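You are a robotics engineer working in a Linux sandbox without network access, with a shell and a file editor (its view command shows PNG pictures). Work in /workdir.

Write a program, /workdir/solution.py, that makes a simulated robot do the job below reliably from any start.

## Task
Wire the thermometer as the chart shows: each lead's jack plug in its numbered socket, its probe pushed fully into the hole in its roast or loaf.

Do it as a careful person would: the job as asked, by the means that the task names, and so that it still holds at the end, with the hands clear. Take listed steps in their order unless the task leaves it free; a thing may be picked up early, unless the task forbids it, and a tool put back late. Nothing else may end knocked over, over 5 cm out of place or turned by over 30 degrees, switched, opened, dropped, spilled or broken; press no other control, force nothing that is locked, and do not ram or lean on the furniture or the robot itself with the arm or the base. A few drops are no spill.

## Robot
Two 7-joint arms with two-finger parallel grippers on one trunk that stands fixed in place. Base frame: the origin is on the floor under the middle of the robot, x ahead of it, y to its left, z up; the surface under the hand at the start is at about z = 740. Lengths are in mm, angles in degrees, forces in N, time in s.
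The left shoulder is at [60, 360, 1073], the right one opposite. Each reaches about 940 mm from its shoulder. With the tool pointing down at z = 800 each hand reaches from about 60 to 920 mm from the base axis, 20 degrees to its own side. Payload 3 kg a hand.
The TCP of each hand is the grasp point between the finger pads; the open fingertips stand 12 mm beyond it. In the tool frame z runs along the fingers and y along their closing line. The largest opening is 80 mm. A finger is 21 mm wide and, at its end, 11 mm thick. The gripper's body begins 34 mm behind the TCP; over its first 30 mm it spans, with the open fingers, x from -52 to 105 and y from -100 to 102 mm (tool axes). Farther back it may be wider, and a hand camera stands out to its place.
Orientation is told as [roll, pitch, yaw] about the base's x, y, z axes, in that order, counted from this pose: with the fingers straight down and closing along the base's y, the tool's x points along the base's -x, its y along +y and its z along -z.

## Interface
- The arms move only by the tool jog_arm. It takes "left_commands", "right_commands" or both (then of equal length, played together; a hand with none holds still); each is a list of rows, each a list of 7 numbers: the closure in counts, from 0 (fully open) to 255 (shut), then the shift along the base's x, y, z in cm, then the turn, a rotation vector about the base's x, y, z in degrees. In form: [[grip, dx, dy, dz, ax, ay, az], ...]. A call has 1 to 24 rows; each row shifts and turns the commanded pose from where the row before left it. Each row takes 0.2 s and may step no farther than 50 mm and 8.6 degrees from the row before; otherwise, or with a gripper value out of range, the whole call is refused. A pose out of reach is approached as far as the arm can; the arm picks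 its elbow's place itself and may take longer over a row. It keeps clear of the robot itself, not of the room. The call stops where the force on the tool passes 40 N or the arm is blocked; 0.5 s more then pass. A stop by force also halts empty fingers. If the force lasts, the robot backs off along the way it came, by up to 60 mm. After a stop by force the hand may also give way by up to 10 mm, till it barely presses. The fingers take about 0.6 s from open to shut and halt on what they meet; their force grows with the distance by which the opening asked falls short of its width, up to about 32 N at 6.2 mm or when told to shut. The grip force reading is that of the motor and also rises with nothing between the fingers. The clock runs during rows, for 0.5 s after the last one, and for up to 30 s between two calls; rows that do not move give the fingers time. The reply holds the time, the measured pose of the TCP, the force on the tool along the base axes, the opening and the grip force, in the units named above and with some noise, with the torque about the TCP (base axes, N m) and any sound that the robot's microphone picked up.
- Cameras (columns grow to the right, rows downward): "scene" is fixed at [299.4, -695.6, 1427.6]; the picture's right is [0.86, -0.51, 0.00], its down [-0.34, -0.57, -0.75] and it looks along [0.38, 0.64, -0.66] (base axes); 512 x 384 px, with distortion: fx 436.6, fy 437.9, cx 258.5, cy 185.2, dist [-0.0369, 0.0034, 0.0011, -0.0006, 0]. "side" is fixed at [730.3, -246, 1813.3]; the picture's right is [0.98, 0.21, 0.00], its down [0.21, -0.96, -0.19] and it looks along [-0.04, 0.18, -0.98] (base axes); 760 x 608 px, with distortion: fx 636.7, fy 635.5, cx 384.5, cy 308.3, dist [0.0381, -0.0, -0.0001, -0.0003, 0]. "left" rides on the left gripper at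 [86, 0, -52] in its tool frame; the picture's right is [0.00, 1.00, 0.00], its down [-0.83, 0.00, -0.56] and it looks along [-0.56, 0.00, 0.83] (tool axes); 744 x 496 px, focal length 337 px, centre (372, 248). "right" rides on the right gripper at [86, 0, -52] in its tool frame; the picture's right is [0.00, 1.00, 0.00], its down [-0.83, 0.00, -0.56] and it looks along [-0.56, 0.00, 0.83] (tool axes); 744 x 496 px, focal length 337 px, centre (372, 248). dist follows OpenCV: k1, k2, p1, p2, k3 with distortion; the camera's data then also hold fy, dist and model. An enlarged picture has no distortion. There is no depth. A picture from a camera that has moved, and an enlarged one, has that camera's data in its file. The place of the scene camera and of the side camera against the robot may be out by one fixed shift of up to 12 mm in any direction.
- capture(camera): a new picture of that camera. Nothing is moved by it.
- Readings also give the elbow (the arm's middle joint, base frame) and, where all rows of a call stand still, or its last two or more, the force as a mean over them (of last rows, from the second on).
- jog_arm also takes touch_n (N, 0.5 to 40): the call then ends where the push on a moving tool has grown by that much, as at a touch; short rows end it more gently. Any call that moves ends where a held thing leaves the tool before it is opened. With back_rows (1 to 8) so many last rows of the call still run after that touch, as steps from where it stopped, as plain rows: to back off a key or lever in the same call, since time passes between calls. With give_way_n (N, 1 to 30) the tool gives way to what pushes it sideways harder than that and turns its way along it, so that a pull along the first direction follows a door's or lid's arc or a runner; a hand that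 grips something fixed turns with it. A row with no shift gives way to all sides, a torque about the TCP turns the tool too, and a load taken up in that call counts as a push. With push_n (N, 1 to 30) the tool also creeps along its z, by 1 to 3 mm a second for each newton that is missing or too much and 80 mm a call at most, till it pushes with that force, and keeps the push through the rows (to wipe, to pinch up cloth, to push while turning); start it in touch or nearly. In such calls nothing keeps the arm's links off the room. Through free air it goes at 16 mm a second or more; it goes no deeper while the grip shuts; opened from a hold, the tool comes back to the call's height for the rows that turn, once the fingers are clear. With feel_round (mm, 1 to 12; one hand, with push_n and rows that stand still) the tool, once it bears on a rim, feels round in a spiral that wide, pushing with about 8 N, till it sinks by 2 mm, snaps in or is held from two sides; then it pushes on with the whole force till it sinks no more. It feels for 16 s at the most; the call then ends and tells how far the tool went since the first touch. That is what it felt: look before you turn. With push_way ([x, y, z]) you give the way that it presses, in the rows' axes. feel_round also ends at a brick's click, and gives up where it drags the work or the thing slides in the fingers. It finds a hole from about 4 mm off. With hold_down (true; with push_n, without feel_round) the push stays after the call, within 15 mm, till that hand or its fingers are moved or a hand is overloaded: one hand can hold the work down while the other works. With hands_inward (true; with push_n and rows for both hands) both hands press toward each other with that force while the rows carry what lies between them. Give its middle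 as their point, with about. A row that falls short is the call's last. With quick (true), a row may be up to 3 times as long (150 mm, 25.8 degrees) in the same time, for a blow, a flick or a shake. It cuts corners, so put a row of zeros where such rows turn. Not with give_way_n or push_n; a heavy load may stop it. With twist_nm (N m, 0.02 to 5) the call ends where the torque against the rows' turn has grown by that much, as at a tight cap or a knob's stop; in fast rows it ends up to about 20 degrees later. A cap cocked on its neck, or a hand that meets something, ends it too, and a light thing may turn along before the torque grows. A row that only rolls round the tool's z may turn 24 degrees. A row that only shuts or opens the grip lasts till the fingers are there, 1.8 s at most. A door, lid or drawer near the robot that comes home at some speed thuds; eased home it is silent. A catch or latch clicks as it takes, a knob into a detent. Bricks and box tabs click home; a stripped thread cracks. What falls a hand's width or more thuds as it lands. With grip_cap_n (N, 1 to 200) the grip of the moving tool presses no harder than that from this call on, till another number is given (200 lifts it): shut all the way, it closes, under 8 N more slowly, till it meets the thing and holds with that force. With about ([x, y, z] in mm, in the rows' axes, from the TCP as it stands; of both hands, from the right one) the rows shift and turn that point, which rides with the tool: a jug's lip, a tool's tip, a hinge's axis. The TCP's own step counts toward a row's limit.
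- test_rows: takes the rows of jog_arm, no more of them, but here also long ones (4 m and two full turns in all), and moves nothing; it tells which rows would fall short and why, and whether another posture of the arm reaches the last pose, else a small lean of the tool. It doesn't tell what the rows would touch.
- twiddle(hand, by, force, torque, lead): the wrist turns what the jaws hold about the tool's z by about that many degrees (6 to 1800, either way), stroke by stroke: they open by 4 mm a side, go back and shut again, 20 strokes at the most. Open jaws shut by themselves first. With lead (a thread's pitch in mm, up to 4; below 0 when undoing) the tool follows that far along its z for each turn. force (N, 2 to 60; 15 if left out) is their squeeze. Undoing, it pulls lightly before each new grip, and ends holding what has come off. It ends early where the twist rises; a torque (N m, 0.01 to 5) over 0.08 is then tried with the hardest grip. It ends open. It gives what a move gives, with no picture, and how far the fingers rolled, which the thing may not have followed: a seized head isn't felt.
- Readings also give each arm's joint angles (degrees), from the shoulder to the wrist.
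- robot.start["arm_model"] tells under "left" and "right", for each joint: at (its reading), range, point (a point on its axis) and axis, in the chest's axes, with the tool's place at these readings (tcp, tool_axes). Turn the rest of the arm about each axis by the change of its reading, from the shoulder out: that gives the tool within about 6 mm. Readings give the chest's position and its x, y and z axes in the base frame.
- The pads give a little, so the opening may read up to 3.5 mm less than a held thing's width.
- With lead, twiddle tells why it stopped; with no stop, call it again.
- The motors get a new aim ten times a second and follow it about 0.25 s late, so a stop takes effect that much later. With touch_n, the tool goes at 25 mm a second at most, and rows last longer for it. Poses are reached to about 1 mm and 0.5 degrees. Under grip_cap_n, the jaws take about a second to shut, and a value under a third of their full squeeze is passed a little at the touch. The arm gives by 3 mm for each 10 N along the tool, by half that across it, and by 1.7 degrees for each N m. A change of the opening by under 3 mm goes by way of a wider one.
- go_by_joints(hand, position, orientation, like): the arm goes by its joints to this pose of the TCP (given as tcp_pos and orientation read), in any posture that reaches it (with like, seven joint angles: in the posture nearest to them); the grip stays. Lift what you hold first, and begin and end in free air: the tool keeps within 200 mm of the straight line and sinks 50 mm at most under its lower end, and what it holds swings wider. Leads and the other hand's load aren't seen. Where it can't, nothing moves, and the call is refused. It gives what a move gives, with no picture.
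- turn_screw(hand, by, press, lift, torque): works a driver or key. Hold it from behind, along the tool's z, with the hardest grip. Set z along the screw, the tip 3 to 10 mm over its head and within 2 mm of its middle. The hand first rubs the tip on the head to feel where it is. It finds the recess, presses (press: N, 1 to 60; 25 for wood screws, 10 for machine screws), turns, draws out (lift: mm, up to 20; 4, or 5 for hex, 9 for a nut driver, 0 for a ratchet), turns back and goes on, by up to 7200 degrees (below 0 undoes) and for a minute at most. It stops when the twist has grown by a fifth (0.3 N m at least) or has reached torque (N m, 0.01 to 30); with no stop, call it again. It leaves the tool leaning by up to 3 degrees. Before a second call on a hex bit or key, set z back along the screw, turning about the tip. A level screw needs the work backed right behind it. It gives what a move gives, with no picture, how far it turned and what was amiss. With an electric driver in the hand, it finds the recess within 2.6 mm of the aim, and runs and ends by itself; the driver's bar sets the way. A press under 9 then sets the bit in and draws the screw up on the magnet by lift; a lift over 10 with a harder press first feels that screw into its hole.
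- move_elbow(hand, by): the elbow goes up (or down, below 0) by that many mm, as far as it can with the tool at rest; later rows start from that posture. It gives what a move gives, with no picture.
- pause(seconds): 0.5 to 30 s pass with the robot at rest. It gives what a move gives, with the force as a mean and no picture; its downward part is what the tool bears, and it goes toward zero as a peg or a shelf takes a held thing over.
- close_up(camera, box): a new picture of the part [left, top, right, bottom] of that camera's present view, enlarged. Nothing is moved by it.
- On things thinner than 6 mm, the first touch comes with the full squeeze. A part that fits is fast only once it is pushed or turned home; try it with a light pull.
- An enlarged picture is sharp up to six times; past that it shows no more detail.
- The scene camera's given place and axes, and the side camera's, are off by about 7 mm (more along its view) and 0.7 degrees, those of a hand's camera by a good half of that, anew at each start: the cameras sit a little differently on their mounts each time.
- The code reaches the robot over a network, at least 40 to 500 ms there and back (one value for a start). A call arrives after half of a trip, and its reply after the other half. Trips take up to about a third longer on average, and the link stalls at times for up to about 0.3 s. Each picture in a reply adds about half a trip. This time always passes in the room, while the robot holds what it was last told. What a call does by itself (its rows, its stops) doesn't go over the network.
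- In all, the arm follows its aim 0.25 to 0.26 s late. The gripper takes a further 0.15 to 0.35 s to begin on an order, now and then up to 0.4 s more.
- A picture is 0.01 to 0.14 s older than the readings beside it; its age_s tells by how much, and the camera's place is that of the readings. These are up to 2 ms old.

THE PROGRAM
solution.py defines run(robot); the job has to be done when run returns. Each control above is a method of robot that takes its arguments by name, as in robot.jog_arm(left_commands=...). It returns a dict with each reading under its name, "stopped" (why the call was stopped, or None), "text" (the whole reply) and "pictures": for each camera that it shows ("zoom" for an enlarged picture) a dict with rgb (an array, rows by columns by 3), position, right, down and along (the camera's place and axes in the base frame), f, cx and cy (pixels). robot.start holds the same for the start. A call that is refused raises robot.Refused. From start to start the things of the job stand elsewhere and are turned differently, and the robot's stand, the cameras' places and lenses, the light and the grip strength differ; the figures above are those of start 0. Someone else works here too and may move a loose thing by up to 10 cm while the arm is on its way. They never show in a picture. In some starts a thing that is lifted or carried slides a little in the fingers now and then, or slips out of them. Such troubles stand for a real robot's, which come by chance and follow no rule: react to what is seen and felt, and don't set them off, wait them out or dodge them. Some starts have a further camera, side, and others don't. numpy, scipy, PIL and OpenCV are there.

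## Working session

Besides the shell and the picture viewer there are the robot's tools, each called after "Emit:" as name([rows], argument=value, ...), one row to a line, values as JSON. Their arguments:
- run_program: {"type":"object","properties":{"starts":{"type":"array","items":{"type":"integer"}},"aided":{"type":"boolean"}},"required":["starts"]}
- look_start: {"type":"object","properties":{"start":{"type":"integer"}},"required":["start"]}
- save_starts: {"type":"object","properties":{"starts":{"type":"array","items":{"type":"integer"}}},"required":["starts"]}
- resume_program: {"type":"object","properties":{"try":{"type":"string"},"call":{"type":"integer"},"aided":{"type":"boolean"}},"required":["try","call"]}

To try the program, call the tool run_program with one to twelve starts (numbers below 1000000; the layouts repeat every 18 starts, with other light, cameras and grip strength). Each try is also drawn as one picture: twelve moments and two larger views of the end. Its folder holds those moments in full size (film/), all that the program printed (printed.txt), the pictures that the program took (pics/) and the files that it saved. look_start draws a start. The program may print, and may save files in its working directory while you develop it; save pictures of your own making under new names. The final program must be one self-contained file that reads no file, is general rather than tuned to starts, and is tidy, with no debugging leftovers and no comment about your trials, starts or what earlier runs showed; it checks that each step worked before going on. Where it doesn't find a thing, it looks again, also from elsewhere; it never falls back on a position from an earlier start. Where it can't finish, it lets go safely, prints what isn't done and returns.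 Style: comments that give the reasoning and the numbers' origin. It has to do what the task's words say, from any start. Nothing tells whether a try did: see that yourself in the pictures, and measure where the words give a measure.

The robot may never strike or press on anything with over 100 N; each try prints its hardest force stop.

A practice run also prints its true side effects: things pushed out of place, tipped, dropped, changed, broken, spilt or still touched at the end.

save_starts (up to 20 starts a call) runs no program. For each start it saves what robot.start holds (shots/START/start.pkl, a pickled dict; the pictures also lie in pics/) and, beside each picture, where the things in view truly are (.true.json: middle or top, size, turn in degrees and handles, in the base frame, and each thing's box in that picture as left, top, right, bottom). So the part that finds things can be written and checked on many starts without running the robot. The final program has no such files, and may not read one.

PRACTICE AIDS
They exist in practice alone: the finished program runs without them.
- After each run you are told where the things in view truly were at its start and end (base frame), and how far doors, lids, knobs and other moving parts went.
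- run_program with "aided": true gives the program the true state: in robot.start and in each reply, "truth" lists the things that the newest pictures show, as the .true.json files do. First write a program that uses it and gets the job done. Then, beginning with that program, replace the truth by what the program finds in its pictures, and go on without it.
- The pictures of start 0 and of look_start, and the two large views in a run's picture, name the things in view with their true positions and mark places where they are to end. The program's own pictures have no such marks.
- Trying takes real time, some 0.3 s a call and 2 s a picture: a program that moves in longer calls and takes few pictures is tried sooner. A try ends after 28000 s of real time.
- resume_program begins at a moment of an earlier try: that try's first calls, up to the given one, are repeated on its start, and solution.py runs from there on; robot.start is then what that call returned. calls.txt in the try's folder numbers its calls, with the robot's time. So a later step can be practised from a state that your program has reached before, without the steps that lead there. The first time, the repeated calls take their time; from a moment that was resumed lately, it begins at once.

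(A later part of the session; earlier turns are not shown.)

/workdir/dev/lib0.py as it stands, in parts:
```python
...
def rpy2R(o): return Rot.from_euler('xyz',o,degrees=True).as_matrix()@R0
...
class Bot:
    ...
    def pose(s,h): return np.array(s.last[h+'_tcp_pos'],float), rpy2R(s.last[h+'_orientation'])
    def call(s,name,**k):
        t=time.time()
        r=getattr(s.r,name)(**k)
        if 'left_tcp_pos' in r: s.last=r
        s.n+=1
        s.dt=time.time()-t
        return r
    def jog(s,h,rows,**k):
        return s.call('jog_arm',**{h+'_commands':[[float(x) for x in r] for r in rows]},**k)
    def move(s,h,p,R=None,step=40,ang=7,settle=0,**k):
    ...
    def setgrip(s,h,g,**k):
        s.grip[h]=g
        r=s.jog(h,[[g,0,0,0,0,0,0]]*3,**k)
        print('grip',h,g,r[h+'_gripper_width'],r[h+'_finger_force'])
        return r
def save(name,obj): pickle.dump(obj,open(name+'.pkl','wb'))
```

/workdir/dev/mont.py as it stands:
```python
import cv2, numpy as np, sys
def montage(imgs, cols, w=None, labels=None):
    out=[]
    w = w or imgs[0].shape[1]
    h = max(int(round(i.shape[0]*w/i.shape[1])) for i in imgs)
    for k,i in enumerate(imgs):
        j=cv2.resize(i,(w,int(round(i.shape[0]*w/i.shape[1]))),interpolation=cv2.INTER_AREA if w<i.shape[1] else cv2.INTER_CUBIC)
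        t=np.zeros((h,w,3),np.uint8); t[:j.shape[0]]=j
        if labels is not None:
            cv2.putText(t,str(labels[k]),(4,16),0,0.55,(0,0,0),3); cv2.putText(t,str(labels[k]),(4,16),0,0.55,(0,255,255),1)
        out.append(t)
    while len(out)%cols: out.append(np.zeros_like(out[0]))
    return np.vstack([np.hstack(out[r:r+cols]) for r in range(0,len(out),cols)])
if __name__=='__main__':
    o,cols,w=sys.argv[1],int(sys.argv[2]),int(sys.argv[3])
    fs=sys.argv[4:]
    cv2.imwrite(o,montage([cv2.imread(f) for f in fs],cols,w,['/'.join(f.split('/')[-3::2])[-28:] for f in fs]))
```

```bash
cd /workdir; ls -R runs | head -80; cat runs/002_start0/calls.txt; cut -c1-2500 runs/002_start0/printed.txt | grep -v "^\[{'name'"
```

```text
runs:
002_start0

runs/002_start0:
arm_model.pkl
calls.txt
film
film.png
pics
printed.txt
solution.py

runs/002_start0/film:
00_0s.png
01_0s.png
02_6s.png
03_6s.png
04_6s.png
05_13s.png
06_13s.png
07_18s.png
08_18s.png
09_18s.png
10_18s.png
11_18s.png

runs/002_start0/pics:
000_left.json
000_left.png
000_right.json
000_right.png
000_scene.json
000_scene.png
000_side.json
000_side.png
002_left.json
002_left.png
003_zoom.json
003_zoom.png
005_zoom.json
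005_zoom.png
009_zoom.json
009_zoom.png
015_right.json
015_right.png
016_zoom.json
016_zoom.png
1 2.5 s jog_arm
2 2.6 s capture
3 2.8 s close_up
4 3.8 s jog_arm
5 3.9 s close_up
6 6.0 s jog_arm
7 9.2 s jog_arm
8 9.2 s close_up
9 12.7 s jog_arm
10 14.7 s jog_arm
11 18.1 s jog_arm
12 18.1 s capture
13 18.3 s close_up
14 18.4 s test_rows
dict_keys(['stopped', 'text', 'time', 'left_tcp_pos', 'left_orientation', 'left_wrist_force', 'left_torque', 'left_gripper_width', 'left_finger_force', 'left_joint angles', 'left_elbow', 'right_tcp_pos', 'right_orientation', 'right_wrist_force', 'right_torque', 'right_gripper_width', 'right_finger_force', 'right_joint angles', 'right_elbow', 'chest position', 'chest axes', 'truth', 'pictures', 'arm_model'])
{'left': {'at': [11.52, 6.44, 5.37, 106.43, -0.65, 67.15, 17.11], 'range': [[-164.0, 164.0], [-99.0, 99.0], [-164.0, 164.0], [6.0, 174.0], [-164.0, 164.0], [-33.0, 179.0], [-209.0, 119.0]], 'point': [[60.0, 360.0, 0.0], [60.0, 360.0, 0.0], [94.7, 352.9, 314.0], [173.2, 329.1, 304.8], [542.3, 216.4, 231.7], [542.3, 216.4, 231.7], [626.4, 190.5, 124.8]], 'axis': [[0.0, 0.0, -1.0], [0.1997, 0.9798, 0.0], [-0.1099, 0.0224, -0.9937], [0.29, 0.957, -0.0105], [-0.8808, 0.2711, 0.3882], [0.2942, 0.9557, 0.0], [-0.0001, 0.0001, 1.0]], 'slides': [False, False, False, False, False, False, False], 'tcp': [626.4, 190.5, 24.8], 'tool_axes': [[-1.0, 0.0, -0.0001], [0.0, 1.0, -0.0001], [0.0001, -0.0001, -1.0]]}, 'right': {'at': [4.45, 6.33, 4.75, 112.59, -0.6, 61.1, 9.47], 'range': [[-164.0, 164.0], [-99.0, 99.0], [-164.0, 164.0], [6.0, 174.0], [-164.0, 164.0], [-33.0, 179.0], [-209.0, 119.0]], 'point': [[60.0, -360.0, 0.0], [60.0, -360.0, 0.0], [94.7, -357.3, 314.1], [175.7, -344.1, 305.0], [546.7, -283.1, 191.7], [546.7, -283.1, 191.7], [633.6, -268.6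, 84.7]], 'axis': [[0.0, 0.0, 1.0], [-0.0777, 0.997, 0.0], [0.1099, 0.0086, 0.9939], [-0.1595, 0.9872, 0.0091], [0.8636, 0.144, -0.4832], [-0.1645, 0.9864, 0.0], [0.0001, 0.0, -1.0]], 'slides': [False, False, False, False, False, False, False], 'tcp': [633.6, -268.6, -15.3], 'tool_axes': [[-1.0, 0.0, -0.0001], [0.0, 1.0, 0.0], [0.0001, 0.0, -1.0]]}}
['Refused', 'start']
move left [680 -40 860] err [ 0.4 -1.2 -0.1] [ 0.2 -0.1  0.4] F [0.4, -0.2, -0.4] stop None t 2.5 pics [] dt 1.4
time: 2.5
left_tcp_pos: [680.4, -41.2, 859.9]
left_orientation: [0.2, -20.1, 0.3]
left_wrist_force: [0.4, -0.2, -0.4]
left_torque: [0.03, 0.03, 0.04]
left_gripper_width: 80.0
left_finger_force: 0.0
left_joint angles: [33.6, 42.0, 0.0, 93.8, -23.2, 29.5, 52.7]
left_elbow: [285.4, 208.0, 1252.6]
right_tcp_pos: [633.0, -268.0, 1056.7]
right_orientation: [0.0, -0.1, 0.0]
right_wrist_force: [-0.1, 0.5, 0.0]
right_torque: [-0.01, 0.0, 0.0]
right_gripper_width: 79.9
right_finger_force: 0.1
right_joint angles: [4.5, 6.3, 4.8, 112.6, -0.6, 61.1, 9.5]
right_elbow: [175.7, -342.9, 1378.9]
left joints allow a turn about the tool's z of: [280.0, -110.0]
chest position: [0.5, -0.2, 1073.7]
chest axes: [[1.0, 0.0, 0.0002], [0.0, 1.0, 0.0], [-0.0002, 0.0, 1.0]]
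dict_keys(['stopped', 'text', 'time', 'left_tcp_pos', 'left_orientation', 'left_wrist_force', 'left_torque', 'left_gripper_width', 'left_finger_force', 'left_joint angles', 'left_elbow', 'right_tcp_pos', 'right_orientation', 'right_wrist_force', 'right_torque', 'right_gripper_width', 'right_finger_force', 'right_joint angles', 'right_elbow', "left joints allow a turn about the tool's z of", 'chest position', 'chest axes', 'truth', 'pictures'])
dict_keys(['stopped', 'text', 'taken', 'truth', 'pictures']) taken 0.8416709899902344
2.48 times; it has an f, cx and cy of its own 0.6520204544067383 {'position': array([581.4, -40.3, 875.4]), 'right': array([-0.0055,  1.    ,  0.003 ]), 'down': array([5.839e-01, 8.000e-04, 8.118e-01]), 'along': array([ 0.8118,  0.0061, -0.5839]), 'f': 835.3, 'cx': 372.0, 'cy': -5.0, 'age_s': 0.094, 'rgb': (496, 744, 3)}
move left [680 -40 810] err [-0.5 -1.7  0.1] [-0.4  0.  -0.2] F [0.3, -1.4, 0.6] stop None t 3.8 pics [] dt 0.7
move left [680 160 810] err [ 0.1  2.5 -2. ] [0.1 0.  0.1] F [0.1, -0.4, 0.0] stop None t 6.0 pics [] dt 1.2
move left [600 194 800] err [0.  1.8 1.5] [-0.6 -0.   0.2] F [-0.5, -0.2, 0.4] stop None t 9.2 pics [] dt 2.1
move left [560 100 950] err [-0.9 -1.1 -0.2] [ 0.2 -0.3 -0.6] F [0.1, -0.6, 1.0] stop None t 12.7 pics [] dt 1.5
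grip left 200 17.4 0.1
move right [ 560 -150 1020] err [ 1.8 -0.5  2.5] [-0.1 -0.1 -0. ] F [-0.1, 0.0, -0.1] stop None t 18.1 pics [] dt 1.3
{'stopped': None, 'text': 'left hand would fall short: row 1 (row 1: the arm is stretched; short by 341.0 mm and 0.0 degrees; no clear posture reaches the last pose from here)', 'left hand would fall short': 'row 1 (row 1: the arm is stretched; short by 341.0 mm and 0.0 degrees; no clear posture reaches the last pose from here)', 'truth': [{'name': 'blue probe lead', 'centre': [671.0, -105.0, 742.0], 'corners': [[675.0, -351.0, 746.0], [675.0, -351.0, 746.0], [672.0, 142.0, 746.0], [672.0, 142.0, 746.0]], 'top_z': 746.0}, {'name': 'blue jack plug', 'centre': [672.0, 166.0, 746.0], 'size': [12.0, 12.0, 50.0], 'yaw': -179.0, 'tilt': 90, 'foot_top_z': [740.0, 752.0]}, {'name': 'blue probe', 'centre': [675.0, -400.0, 747.0], 'size': [14.0, 14.0, 100.0], 'yaw': -1.0, 'tilt': 90, 'foot_top_z': [740.0, 754.0]}, {'name': 'yellow probe lead', 'centre': [606.0, 49.0, 743.0], 'corners': [[573.0, -196.0, 747.0], [641.0, 293.0, 746.0], [641.0, 293.0, 746.0], [573.0, -196.0, 747.0]], 'top_z': 747.0}, {'name': 'yellow jack plug', 'centre': [569.0, -219.0, 746.0], 'size': [12.0, 12.0, 50.0], 'yaw': -103.0, 'tilt': 89, 'foot_top_z': [740.0, 753.0]}, {'name': 'yellow probe', 'centre': [647.0, 342.0, 747.0], 'size': [14.0, 14.0, 100.0], 'yaw': -9.0, 'tilt': 90, 'foot_top_z': [740.0, 754.0]}, {'name': 'green probe lead', 'centre': [662.0, -2.0, 744.0], 'corners': [[699.0, -239.0, 746.0], [699.0, -239.0, 746.0], [606.0, 238.0, 746.0], [606.0, 238.0, 746.0]], 'top_z': 746.0}, {'name': 'green jack plug', 'centre': [693.0, -263.0, 746.0], 'size': [12.0, 12.0, 50.0], 'yaw': 169.0, 'tilt': 90, 'foot_top_z': [740.0, 752.0]}, {'name': 'green probe', 'centre':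 [599.0, 286.0, 747.0], 'size': [14.0, 14.0, 100.0], 'yaw': 3.0, 'tilt': 90, 'foot_top_z': [740.0, 754.0]}, {'name': 'red probe lead', 'centre': [565.0, -77.0, 742.0], 'corners': [[584.0, -323.0, 746.0], [584.0, -323.0, 746.0], [545.0, 170.0, 746.0], [545.0, 170.0, 746.0]], 'top_z': 746.0}, {'name': 'red jack plug', 'centre': [543.0, 194.0, 746.0], 'size': [12.0, 12.0, 50.0], 'yaw': -174.0, 'tilt': 90, 'foot_top_z': [740.0, 752.0]}, {'name': 'red probe', 'centre': [588.0, -372.0, 747.0], 'size': [14.0, 14.0, 100.0], 'yaw': 4.0, 'tilt': 90, 'foot_top_z': [740.0, 754.0]}, {'name': 'grey thermometer', 'centre': [813.0, -40.0, 804.0], 'size': [170.0, 100.0, 128.0], 'yaw': -90.0, 'tilt': 0, 'foot_top_z': [740.0, 868.0]}, {'name': 'bread loaf', 'centre': [868.0, 164.0, 794.0], 'size': [101.0, 175.0, 101.0], 'yaw': -84.0, 'tilt': 0, 'fo
```

View /workdir/runs/002_start0/film.png

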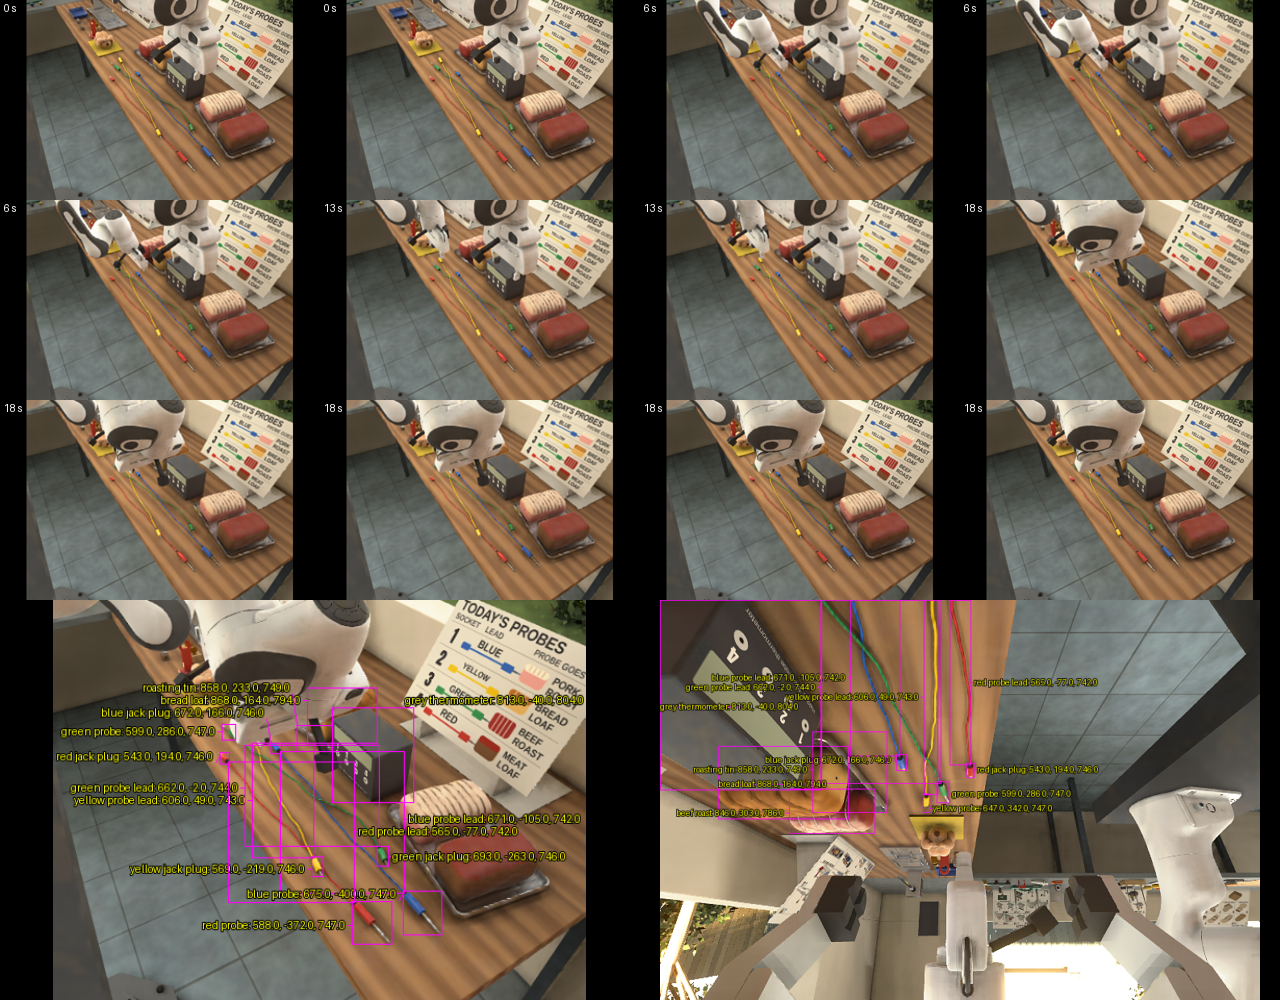

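```bash
cd /workdir; P=runs/002_start0/pics; python3 dev/mont.py view/a.png 2 744 $P/002_left.png $P/003_zoom.png $P/005_zoom.png $P/009_zoom.png $P/015_right.png $P/016_zoom.png; cat $P/015_right.json; tail -c 300 runs/002_start0/printed.txt
```

```text
{"position": [559.9, -251.7, 1023.2], "right": [-1.0, 0.0015, -0.0019], "down": [-0.001, 0.4352, 0.9004], "along": [0.0023, 0.9004, -0.4352], "f": 336.8, "cx": 372.0, "cy": 248.0, "age_s": 0.095}name': 'roasting tin', 'centre': [858.0, 233.0, 749.0], 'size': [290.0, 200.0, 18.0], 'yaw': -84.0, 'tilt': 0, 'foot_top_z': [740.0, 758.0]}, {'name': 'beef roast', 'centre': [846.0, 303.0, 786.0], 'size': [98.0, 160.0, 85.0], 'yaw': -84.0, 'tilt': 0, 'foot_top_z': [744.0, 829.0]}], 'pictures': {}}
```

View /workdir/view/a.png

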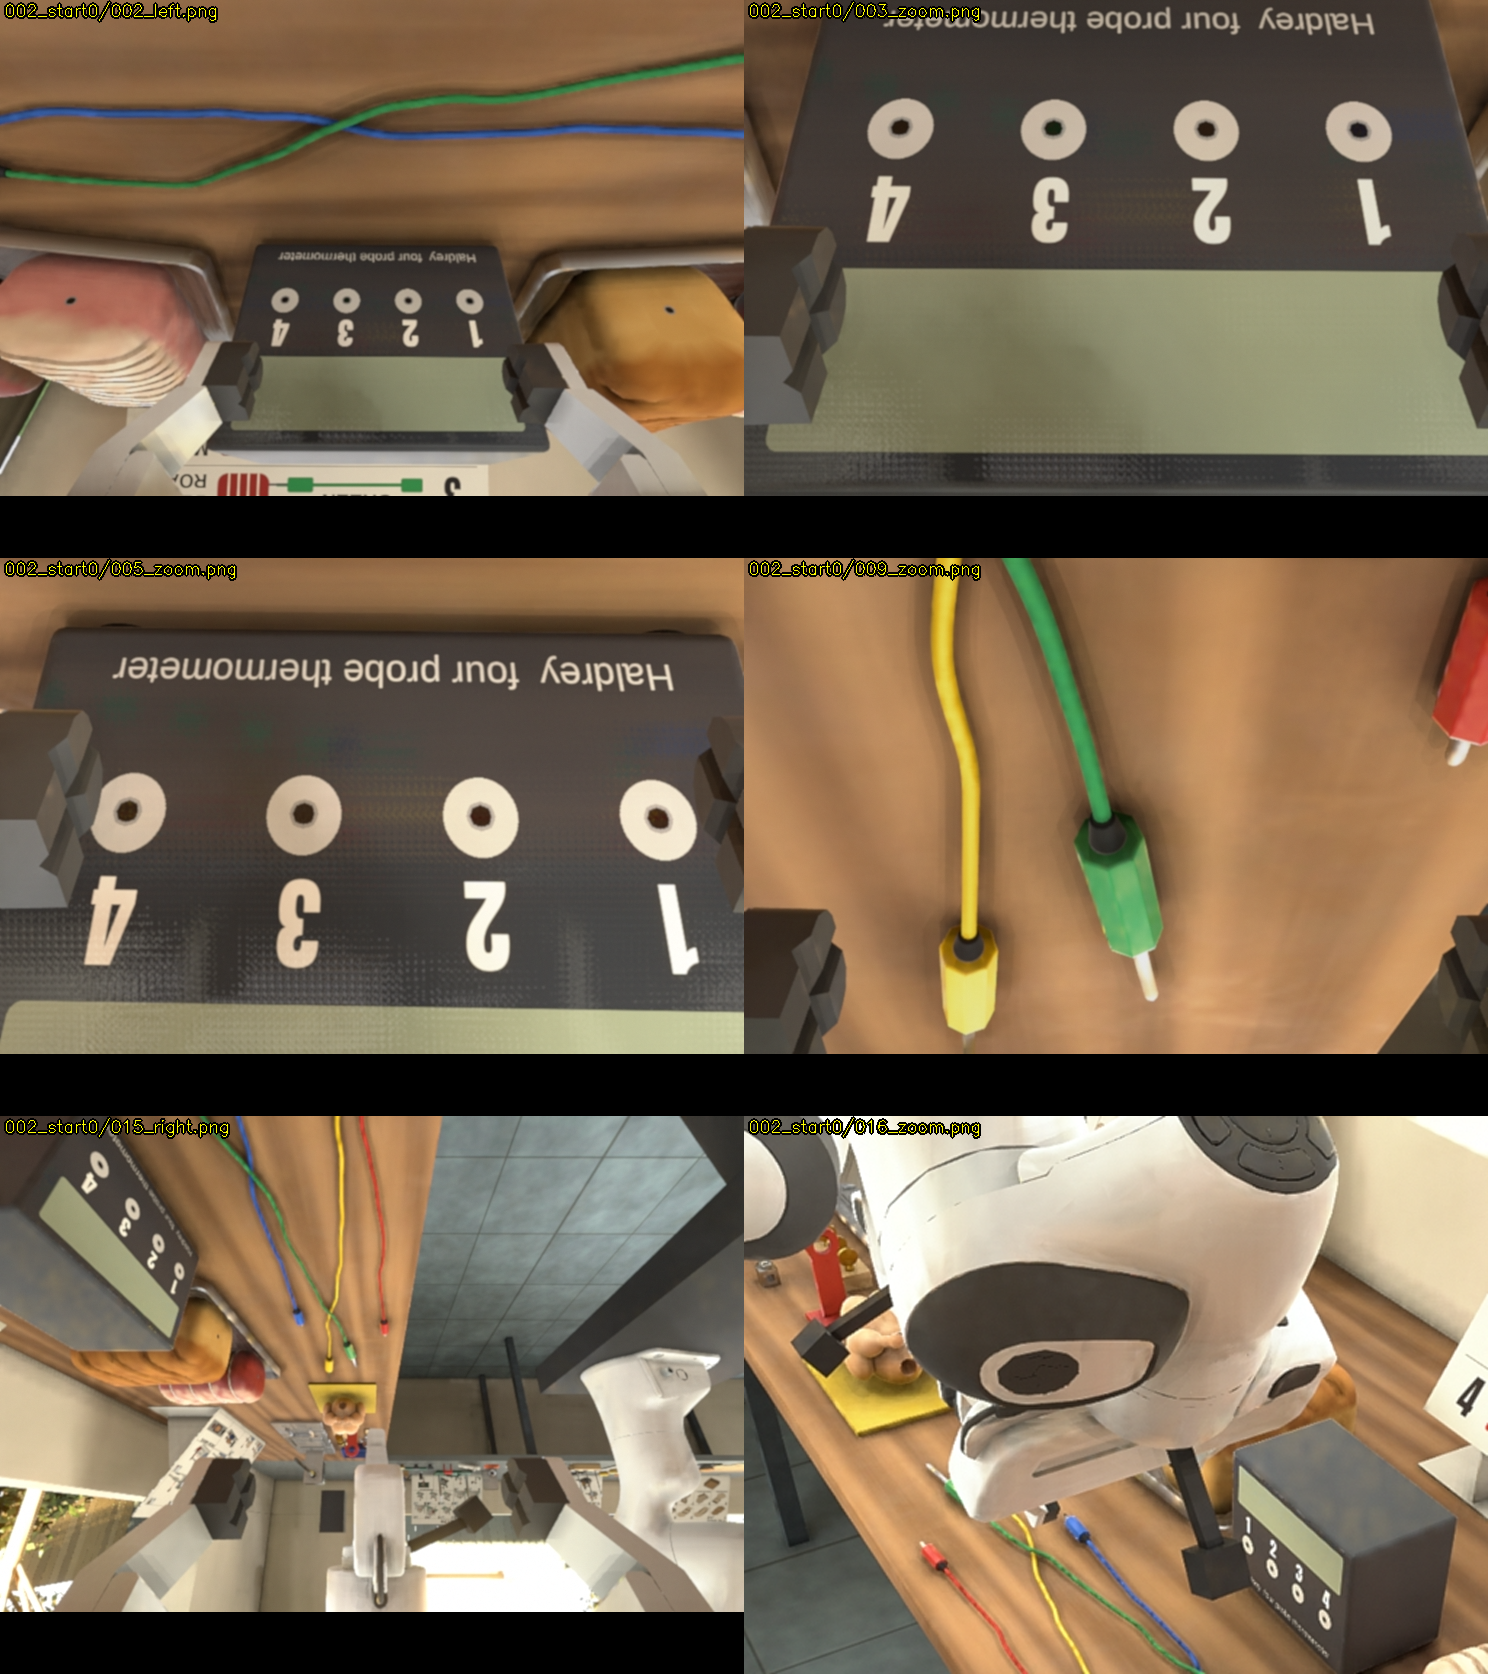

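```bash
cd /workdir; python3 - <<'E'
import cv2, numpy as np, json
P='runs/002_start0/pics/'
im=cv2.imread(P+'015_right.png'); c=json.load(open(P+'015_right.json'))
S=5; x0,y0=290,290
cr=cv2.resize(im[y0:496,x0:520],None,fx=S,fy=S,interpolation=cv2.INTER_CUBIC)
def proj(p):
    d=np.array(p)-c['position']; z=d@c['along']
    return np.array([c['cx']+c['f']*(d@c['right'])/z, c['cy']+c['f']*(d@c['down'])/z])
tcp=np.array([559.1,98.9,949.8])
for x in range(-60,121,10):
    for z in range(-130,21,10):
        u=(proj(tcp+[-x,-10,-z])-[x0,y0])*S
        cv2.circle(cr,tuple(int(v) for v in u),3 if x%50 or z%50 else 6,(0,0,255),-1)
cv2.imwrite('view/a.png',cr)
im=cv2.imread(P+'005_zoom.png')
im=cv2.imread('shots/3/pics/000_left.png')
cv2.imwrite('view/b.png',np.hstack([cv2.resize(im[330:440,180:290],None,fx=6,fy=6,interpolation=cv2.INTER_CUBIC),cv2.resize(im[330:440,490:600],None,fx=6,fy=6,interpolation=cv2.INTER_CUBIC)]))
E
```

```text
(no output)
```

View /workdir/view/a.png

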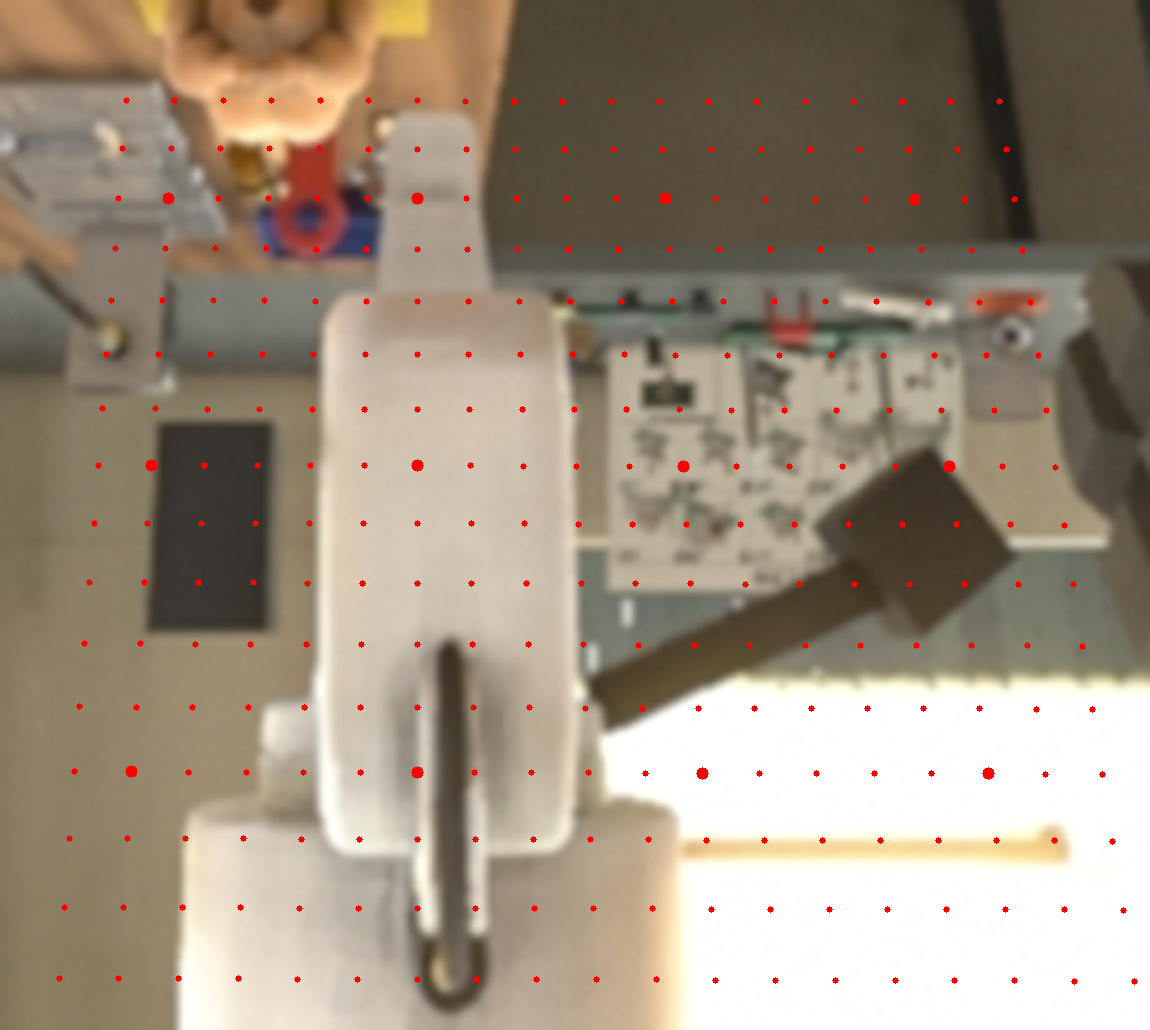

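View /workdir/view/b.png

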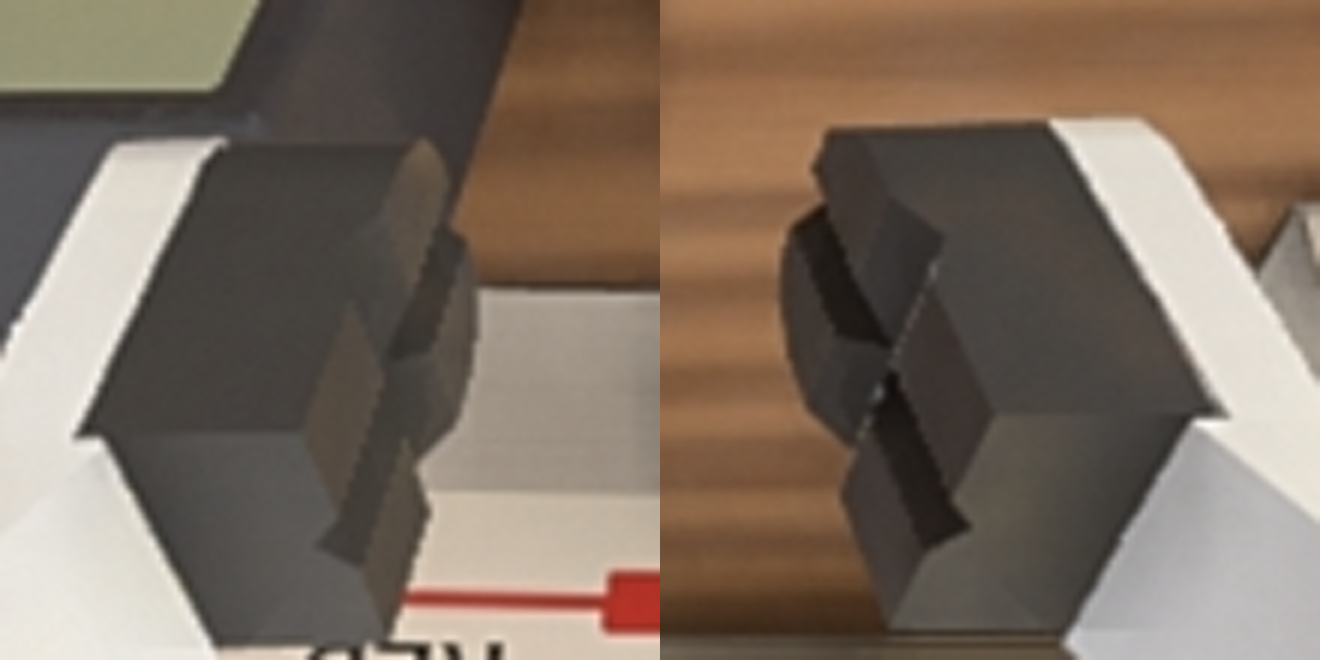

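```bash
cd /workdir; cat > dev/cam.py <<'E'
import cv2, numpy as np, json
def load(p):
    c=json.load(open(p+'.json')); c={k:(np.array(v) if isinstance(v,list) else v) for k,v in c.items()}
    c['rgb']=cv2.imread(p+'.png')[:,:,::-1].copy(); return c
def ray(c,u,v):
    d=c['along']+c['right']*(u-c['cx'])/c['f']+c['down']*(v-c['cy'])/c['f']; return d/np.linalg.norm(d)
def hit(c,u,v,n,d):
    r=ray(c,u,v); n=np.array(n,float); return c['position']+r*(d-n@c['position'])/(n@r)
def proj(c,p):
    d=np.array(p)-c['position']; z=d@c['along']
    return np.stack([c['cx']+c['f']*(d@c['right'])/z, c['cy']+c['f']*(d@c['down'])/z],-1)
E
python3 - <<'E'
import sys; sys.path.insert(0,'dev')
from cam import *
P='runs/002_start0/pics/'
c=load(P+'003_zoom')
for u,v in [(156,127),(309,128),(462,129),(615,130),(276,130),(342,130),(300,128),(318,128)]: print(hit(c,u,v,[1,0,0],763).round(1))
c=load(P+'005_zoom')
for u,v in [(127,253),(303,256),(481,258),(658,260),(400,71)]: print(hit(c,u,v,[1,0,0],763).round(1))
c=load(P+'002_left')
for (u,v),cen,yaw,L in [((70,300),[854,-252,782],-11,165),((669,310),[868,164,794],6,175)]:
    n=np.array([np.cos(np.radians(yaw)),np.sin(np.radians(yaw)),0])
    print(hit(c,u,v,n,n@cen-L/2).round(1), cen-n*L/2)
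E
```

```text
[763.  -90.9 783.9]
[763.  -54.2 784.1]
[763.  -17.4 784.4]
[763.   19.4 784.7]
[763.  -62.1 784.7]
[763.  -46.2 784.7]
[763.  -56.3 784.1]
[763.  -52.  784.1]
[763.  -91.1 783.3]
[763.  -54.3 783.6]
[763.  -17.3 783.8]
[763.   19.4 783.9]
[763.  -33.6 741.4]
[ 774.3 -229.5  777.1] [ 773.01575737 -236.25825788  782.        ]
[781.1 153.9 781.1] [780.97933416 154.85375946 794.        ]
```

```bash
cd /workdir; cat > dev/e2.py <<'E'
def run(robot):
    b=Bot(robot); log=[]
    def snap(h,tag,box=None):
        r=b.call('capture',camera=h) if box is None else b.call('close_up',camera=h,box=box)
        p=list(r['pictures'].values())[0]
        log.append(dict(tag=tag,h=h,pic=p,pose=b.pose(h),w=b.last[h+'_gripper_width'],box=box))
    def show(h,t):
        print(t,b.last[h+'_tcp_pos'],b.last[h+'_orientation'],b.last[h+'_wrist_force'],b.last['time'])
    T={t['name']:t for t in robot.start['truth']}
    th=np.array(T['grey thermometer']['centre']); S=th+[-50,0,-19]
    for h,sg in (('left',1),('right',-1)):
        if h=='left': b.move('right',[500,-450,1000])
        else: b.move('left',[500,450,1000],rpy2R([0,0,0]))
        b.move(h,[650,S[1],900],rpy2R([0,-20,0]))
        b.move(h,[680,S[1],810],rpy2R([0,-20,0]))
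        for i in range(4):
            b.call('pause',seconds=0.5); show(h,'pause')
        for i in range(3):
            b.jog(h,[[0,0,0,0,0,0,0]]); show(h,'zero')
        for i in range(4):
            b.jog(h,[[0,0,0.05,0,0,0,0]]); show(h,'+y .5')
        for i in range(4):
            b.jog(h,[[0,0,-0.05,0,0,0,0]]); show(h,'-y .5')
        for i in range(4):
            b.jog(h,[[0,0,0,0.05,0,0,0]]); show(h,'+z .5')
        for i in range(4):
            b.jog(h,[[0,0,0,-0.05,0,0,0]]); show(h,'-z .5')
        for i in range(4):
            b.move(h,[680,S[1],810],rpy2R([0,-20,0]))
        for p,o in [([680,0,830],[0,-20,0]),([660,0,880],[0,0,0]),([700,0,840],[0,-35,0]),([660,70,850],[0,-15,-30]),([660,-70,850],[0,-15,30]),([660,0,880],[25,-15,0]),([660,0,880],[-25,-15,0]),([600,0,900],[0,-25,0]),([680,-40,840],[0,-20,0]),([680,40,840],[0,-20,0])]:
            b.move(h,np.array(p)+[0,S[1],0],rpy2R(o),settle=2)
            b.call('pause',seconds=0.5)
            snap(h,'ba')
        b.move(h,[560,sg*330,800],rpy2R([0,0,0]))
        snap(h,'f'); snap(h,'f',[180,300,564,496])
        for g in (128,215,255):
            b.setgrip(h,g); b.call('pause',seconds=0.5); snap(h,'f'); snap(h,'f',[250,320,494,483])
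        b.move(h,[520,sg*420,780],rpy2R([0,-20,0]))
        b.move(h,[520,sg*420,745],touch_n=3,step=4); show(h,'touch')
        b.call('pause',seconds=0.5); show(h,'touch')
        b.move(h,[520,sg*420,900])
        b.setgrip(h,0)
    save('log',log)
E
cat dev/lib0.py dev/e2.py > solution.py
```

```text
(no output)
```

Emit:
run_program(starts=[0], aided=true)

```text
start 0: the program ran to its end; ended at 163 s after 160 calls; force stops 0; side effects: none; picture: runs/003_start0/film.png
truly, at the start (base frame, mm): blue probe lead middle [671.0, -105.0, 742.0]; blue jack plug middle [672.0, 166.0, 746.0], turned -179.0 degrees; blue probe middle [675.0, -400.0, 747.0], turned -1.0 degrees; yellow probe lead middle [606.0, 49.0, 743.0]; yellow jack plug middle [569.0, -219.0, 746.0], turned -103.0 degrees; yellow probe middle [647.0, 342.0, 747.0], turned -9.0 degrees; green probe lead middle [662.0, -2.0, 744.0]; green jack plug middle [693.0, -263.0, 746.0], turned 169.0 degrees; green probe middle [599.0, 286.0, 747.0], turned 3.0 degrees; red probe lead middle [565.0, -77.0, 742.0]; red jack plug middle [543.0, 194.0, 746.0], turned -174.0 degrees; red probe middle [588.0, -372.0, 747.0], turned 4.0 degrees; pork roast middle [854.0, -252.0, 782.0], turned -101.0 degrees; meat loaf middle [830.0, -390.0, 780.0], turned -101.0 degrees; roasting tin middle [843.0, -321.0, 749.0], turned -101.0 degrees; grey thermometer middle [813.0, -40.0, 804.0], turned -90.0 degrees
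truly, at the end (base frame, mm): blue probe lead middle [671.0, -105.0, 742.0]; blue jack plug middle [672.0, 166.0, 746.0], turned -179.0 degrees; blue probe middle [675.0, -400.0, 747.0], turned -1.0 degrees; yellow probe lead middle [606.0, 49.0, 743.0]; yellow jack plug middle [569.0, -219.0, 746.0], turned -103.0 degrees; yellow probe middle [647.0, 342.0, 747.0], turned -9.0 degrees; green probe lead middle [662.0, -2.0, 744.0]; green jack plug middle [693.0, -263.0, 746.0], turned 169.0 degrees; green probe middle [599.0, 286.0, 747.0], turned 3.0 degrees; red probe lead middle [565.0, -77.0, 742.0]; red jack plug middle [543.0, 194.0, 746.0], turned -174.0 degrees; red probe middle [588.0, -372.0, 747.0], turned 4.0 degrees; small trussed chicken middle [628.0, 524.0, 785.0], turned -90.0 degrees; yellow poultry board middle [628.0, 525.0, 744.0], turned -90.0 degrees; meat loaf middle [830.0, -390.0, 780.0], turned -101.0 degrees; red spit support middle [618.0, 685.0, 796.0], turned -90.0 degrees
80. -40. 810.] err [ 1.3 -0.1 -2. ] [ 0.  -0.   0.1] F [0.3, -1.1, 0.0] stop None t 108.3 pics [] dt 0.9
move right [680. -40. 810.] err [-1.   0.6  0.9] [ 0.  -0.   0.1] F [0.0, -0.2, 0.9] stop None t 109.1 pics [] dt 0.4
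move right [680. -40. 810.] err [-0.5  1.8 -0.1] [ 0.4 -0.2 -0.1] F [-1.5, -0.9, -0.3] stop None t 110.0 pics [] dt 0.4
move right [680. -40. 810.] err [-0.9 -1.8  0.8] [-0.   0.1  0.1] F [-0.1, -0.3, -0.2] stop None t 110.7 pics [] dt 0.5
move right [680. -40. 830.] err [ 0.7  0.3 -0.1] [-0.   0.1  0.1] F [0.4, 0.0, -0.4] stop None t 111.9 pics [] dt 0.6
move right [660. -40. 880.] err [ 1.2 -1.1  0.3] [-0.2 -0.3 -0.3] F [-0.6, -0.8, 0.3] stop None t 114.7 pics [] dt 0.7
move right [700. -40. 840.] err [ 0.1  1.3 -0.5] [0.2 0.3 0.1] F [0.0, 0.3, 0.7] stop None t 118.0 pics [] dt 1.1
move right [660.  30. 850.] err [ 0.3 -0.1 -0.1] [-0.4 -0.1  0.2] F [-0.3, 0.5, 0.4] stop None t 122.1 pics [] dt 1.4
move right [ 660. -110.  850.] err [-0.8 -1.2 -0.9] [-0.3 -0.1 -0.3] F [-0.8, 0.0, 0.0] stop None t 126.1 pics [] dt 1.2
move right [660. -40. 880.] err [-0.1 -1.4  0.9] [ 0.2 -0.2  0.3] F [-0.8, -0.5, 0.0] stop None t 129.3 pics [] dt 1.3
move right [660. -40. 880.] err [ 0.9  3.  -1.2] [ 0.1  0.1 -0.1] F [-0.4, -0.9, 0.2] stop None t 133.1 pics [] dt 1.2
move right [600. -40. 900.] err [ 0.6 -1.6  1.3] [-0.  -0.3 -0.5] F [-0.5, -0.7, -0.6] stop None t 136.1 pics [] dt 0.9
move right [680. -80. 840.] err [ 0.   0.7 -0.7] [0.2 0.  0.4] F [-0.2, -0.1, -0.3] stop None t 138.9 pics [] dt 1.0
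move right [680.   0. 840.] err [0.5 1.4 1.1] [-0.4  0.2  0.2] F [-0.1, 0.2, -0.9] stop None t 141.5 pics [] dt 0.7
move right [ 560 -330  800] err [-0.1  0.4  0.7] [ 0.1 -0.  -0.2] F [0.3, -0.3, -0.5] stop None t 145.1 pics [] dt 1.2
grip right 128 40.0 0.1
grip right 215 13.0 0.0
grip right 255 0.0 24.9
move right [ 520 -420  780] err [-0.9  0.4 -1.2] [0.3 0.1 0. ] F [0.0, 0.3, -0.3] stop None t 155.5 pics [] dt 0.5
move right [ 520 -420  745] err [-0.2 -0.2 10. ] [-0.1  0.1 -0. ] F [0.3, -0.4, 0.6] stop stopped in row 8 (right hand): the force on the tool changed by as much as was asked; the commanded pose now lies on the row's line, as far along as the tool got t 157.8 pics [] dt 1.4
touch [519.8, -420.2, 755.0] [0.2, -19.8, -0.1] [0.3, -0.4, 0.6] 157.8
touch [520.0, -420.2, 755.0] [0.2, -19.9, -0.1] [0.3, 0.2, 0.1] 158.9
move right [ 520 -420  900] err [-0.3 -2.1 -0.6] [0. 0. 0.] F [-0.6, 0.2, 0.1] stop None t 160.9 pics [] dt 0.9
grip right 0 79.8 0.1
```

```bash
cd /workdir; head -32 runs/003_start0/printed.txt | cut -c1-150; grep -A2 "touch\|stopped" runs/003_start0/printed.txt | head -5; python3 - <<'E'
import pickle,sys,cv2
sys.path.insert(0,'dev')
from mont import montage
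L=pickle.load(open('runs/003_start0/log.pkl','rb'))
cv2.imwrite('view/a.png',montage([l['pic']['rgb'][:,:,::-1] for l in L if l['h']=='left'],4,480))
E
```

```text
move right [ 500 -450 1000] err [-0.1 -1.3  3. ] [0.2 0.  0. ] F [-0.4, -0.3, 0.2] stop None t 2.0 pics [] dt 1.1
move left [650. -40. 900.] err [-0.6 -2.7 -0.7] [0.1 0.1 0.4] F [-0.7, -0.9, 0.7] stop None t 4.2 pics [] dt 1.5
move left [680. -40. 810.] err [-0.3 -0.4  0.5] [-0.2  0.  -0.3] F [-0.4, -0.6, 0.3] stop None t 5.6 pics [] dt 1.0
pause [679.5, -40.3, 810.4] [-0.2, -20.1, -0.2] [0.2, 0.6, 0.7] 6.6
pause [679.5, -40.3, 810.4] [-0.2, -20.1, -0.2] [-0.2, -0.5, -0.1] 7.7
pause [679.5, -40.3, 810.4] [-0.2, -20.1, -0.2] [-0.6, -0.5, -0.4] 8.8
pause [679.5, -40.3, 810.4] [-0.2, -20.1, -0.2] [0.2, 0.3, -0.4] 9.9
zero [679.5, -40.3, 810.4] [-0.2, -20.1, -0.2] [0.1, 0.7, 0.1] 10.7
zero [679.5, -40.3, 810.4] [-0.2, -20.1, -0.2] [0.1, 0.0, -0.2] 11.4
zero [679.5, -40.3, 810.4] [-0.2, -20.1, -0.2] [-0.4, 0.1, 1.3] 12.2
+y .5 [679.2, -39.6, 808.9] [-0.2, -20.1, -0.2] [-0.8, -0.3, 0.2] 13.0
+y .5 [681.0, -38.1, 810.1] [-0.2, -20.1, -0.2] [-0.4, 0.4, -0.7] 13.8
+y .5 [680.3, -38.0, 810.0] [-0.2, -20.1, -0.2] [0.0, 0.5, -0.7] 14.6
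+y .5 [680.4, -37.0, 810.5] [-0.2, -20.1, -0.2] [0.1, 0.9, -0.9] 15.4
-y .5 [680.4, -37.2, 810.5] [-0.2, -20.1, -0.2] [-0.2, -0.7, -0.6] 16.2
-y .5 [681.7, -36.7, 809.4] [-0.2, -20.1, -0.2] [0.5, 0.3, 0.0] 16.9
-y .5 [681.6, -36.5, 809.2] [-0.2, -20.1, -0.2] [0.3, 0.1, 0.0] 17.7
-y .5 [681.6, -36.5, 809.2] [-0.2, -20.1, -0.2] [-0.8, 0.7, -0.1] 18.5
+z .5 [681.6, -36.5, 809.2] [-0.2, -20.1, -0.2] [-0.9, 0.2, -0.3] 19.3
+z .5 [681.2, -37.3, 810.5] [-0.2, -20.1, -0.2] [-0.1, -0.6, -0.1] 20.1
+z .5 [680.8, -38.9, 810.6] [-0.2, -20.1, -0.2] [-0.3, -0.4, 1.1] 20.9
+z .5 [680.5, -38.8, 810.3] [-0.2, -20.1, -0.2] [0.6, 0.3, 0.1] 21.7
-z .5 [680.7, -37.6, 811.7] [-0.2, -20.1, -0.2] [-0.8, -0.6, 0.6] 22.5
-z .5 [680.9, -37.7, 811.8] [-0.2, -20.1, -0.2] [-0.7, -0.3, 0.1] 23.2
-z .5 [681.2, -39.3, 810.9] [-0.2, -20.1, -0.2] [-0.1, 0.5, 0.9] 24.0
-z .5 [681.1, -39.3, 810.9] [-0.2, -20.1, -0.2] [-0.8, 0.6, -0.4] 24.8
move left [680. -40. 810.] err [ 0.   1.2 -0.9] [-0.2 -0.1 -0.3] F [0.3, 0.4, 0.4] stop None t 25.7 pics [] dt 0.5
move left [680. -40. 810.] err [-0.6 -0.2  0. ] [0.2 0.3 0.3] F [0.1, -0.8, -0.1] stop None t 26.5 pics [] dt 0.5
move left [680. -40. 810.] err [1.2 0.4 0.3] [-0.2 -0.2 -0.4] F [-0.2, 0.0, 0.5] stop None t 27.2 pics [] dt 0.4
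move left [680. -40. 810.] err [-1.   0.7  0.2] [0.1 0.4 0.2] F [0.0, 0.6, 0.2] stop None t 28.0 pics [] dt 0.8
move left [680. -40. 830.] err [ 0.1 -0.4 -1.3] [ 0.3 -0.5  0.2] F [-0.9, 0.3, -0.3] stop None t 29.2 pics [] dt 0.6
move left [660. -40. 880.] err [-0.3 -1.7  1.3] [-0.1  0.  -0.1] F [0.2, -0.2, 0.4] stop None t 32.0 pics [] dt 1.2
move left [520 420 745] err [-1.   1.1 10.9] [0.1 0.1 0.1] F [-0.1, 1.1, 1.2] stop stopped in row 9 (left hand): the force on the tool changed by as much as was asked; the commanded pose now lies on the row's line, as far along as the tool got t 76.1 pics [] dt 2.0
touch [519.0, 421.1, 755.9] [0.0, -20.0, 0.2] [-0.1, 1.1, 1.2] 76.1
touch [519.2, 421.0, 755.9] [0.0, -20.0, 0.2] [0.5, 0.0, 0.3] 77.2
move left [520 420 900] err [ 0.9  0.1 -1.5] [-0.1 -0.  -0. ] F [-0.3, -0.7, 0.0] stop None t 79.0 pics [] dt 1.2
grip left 0 80.0 0.1
```

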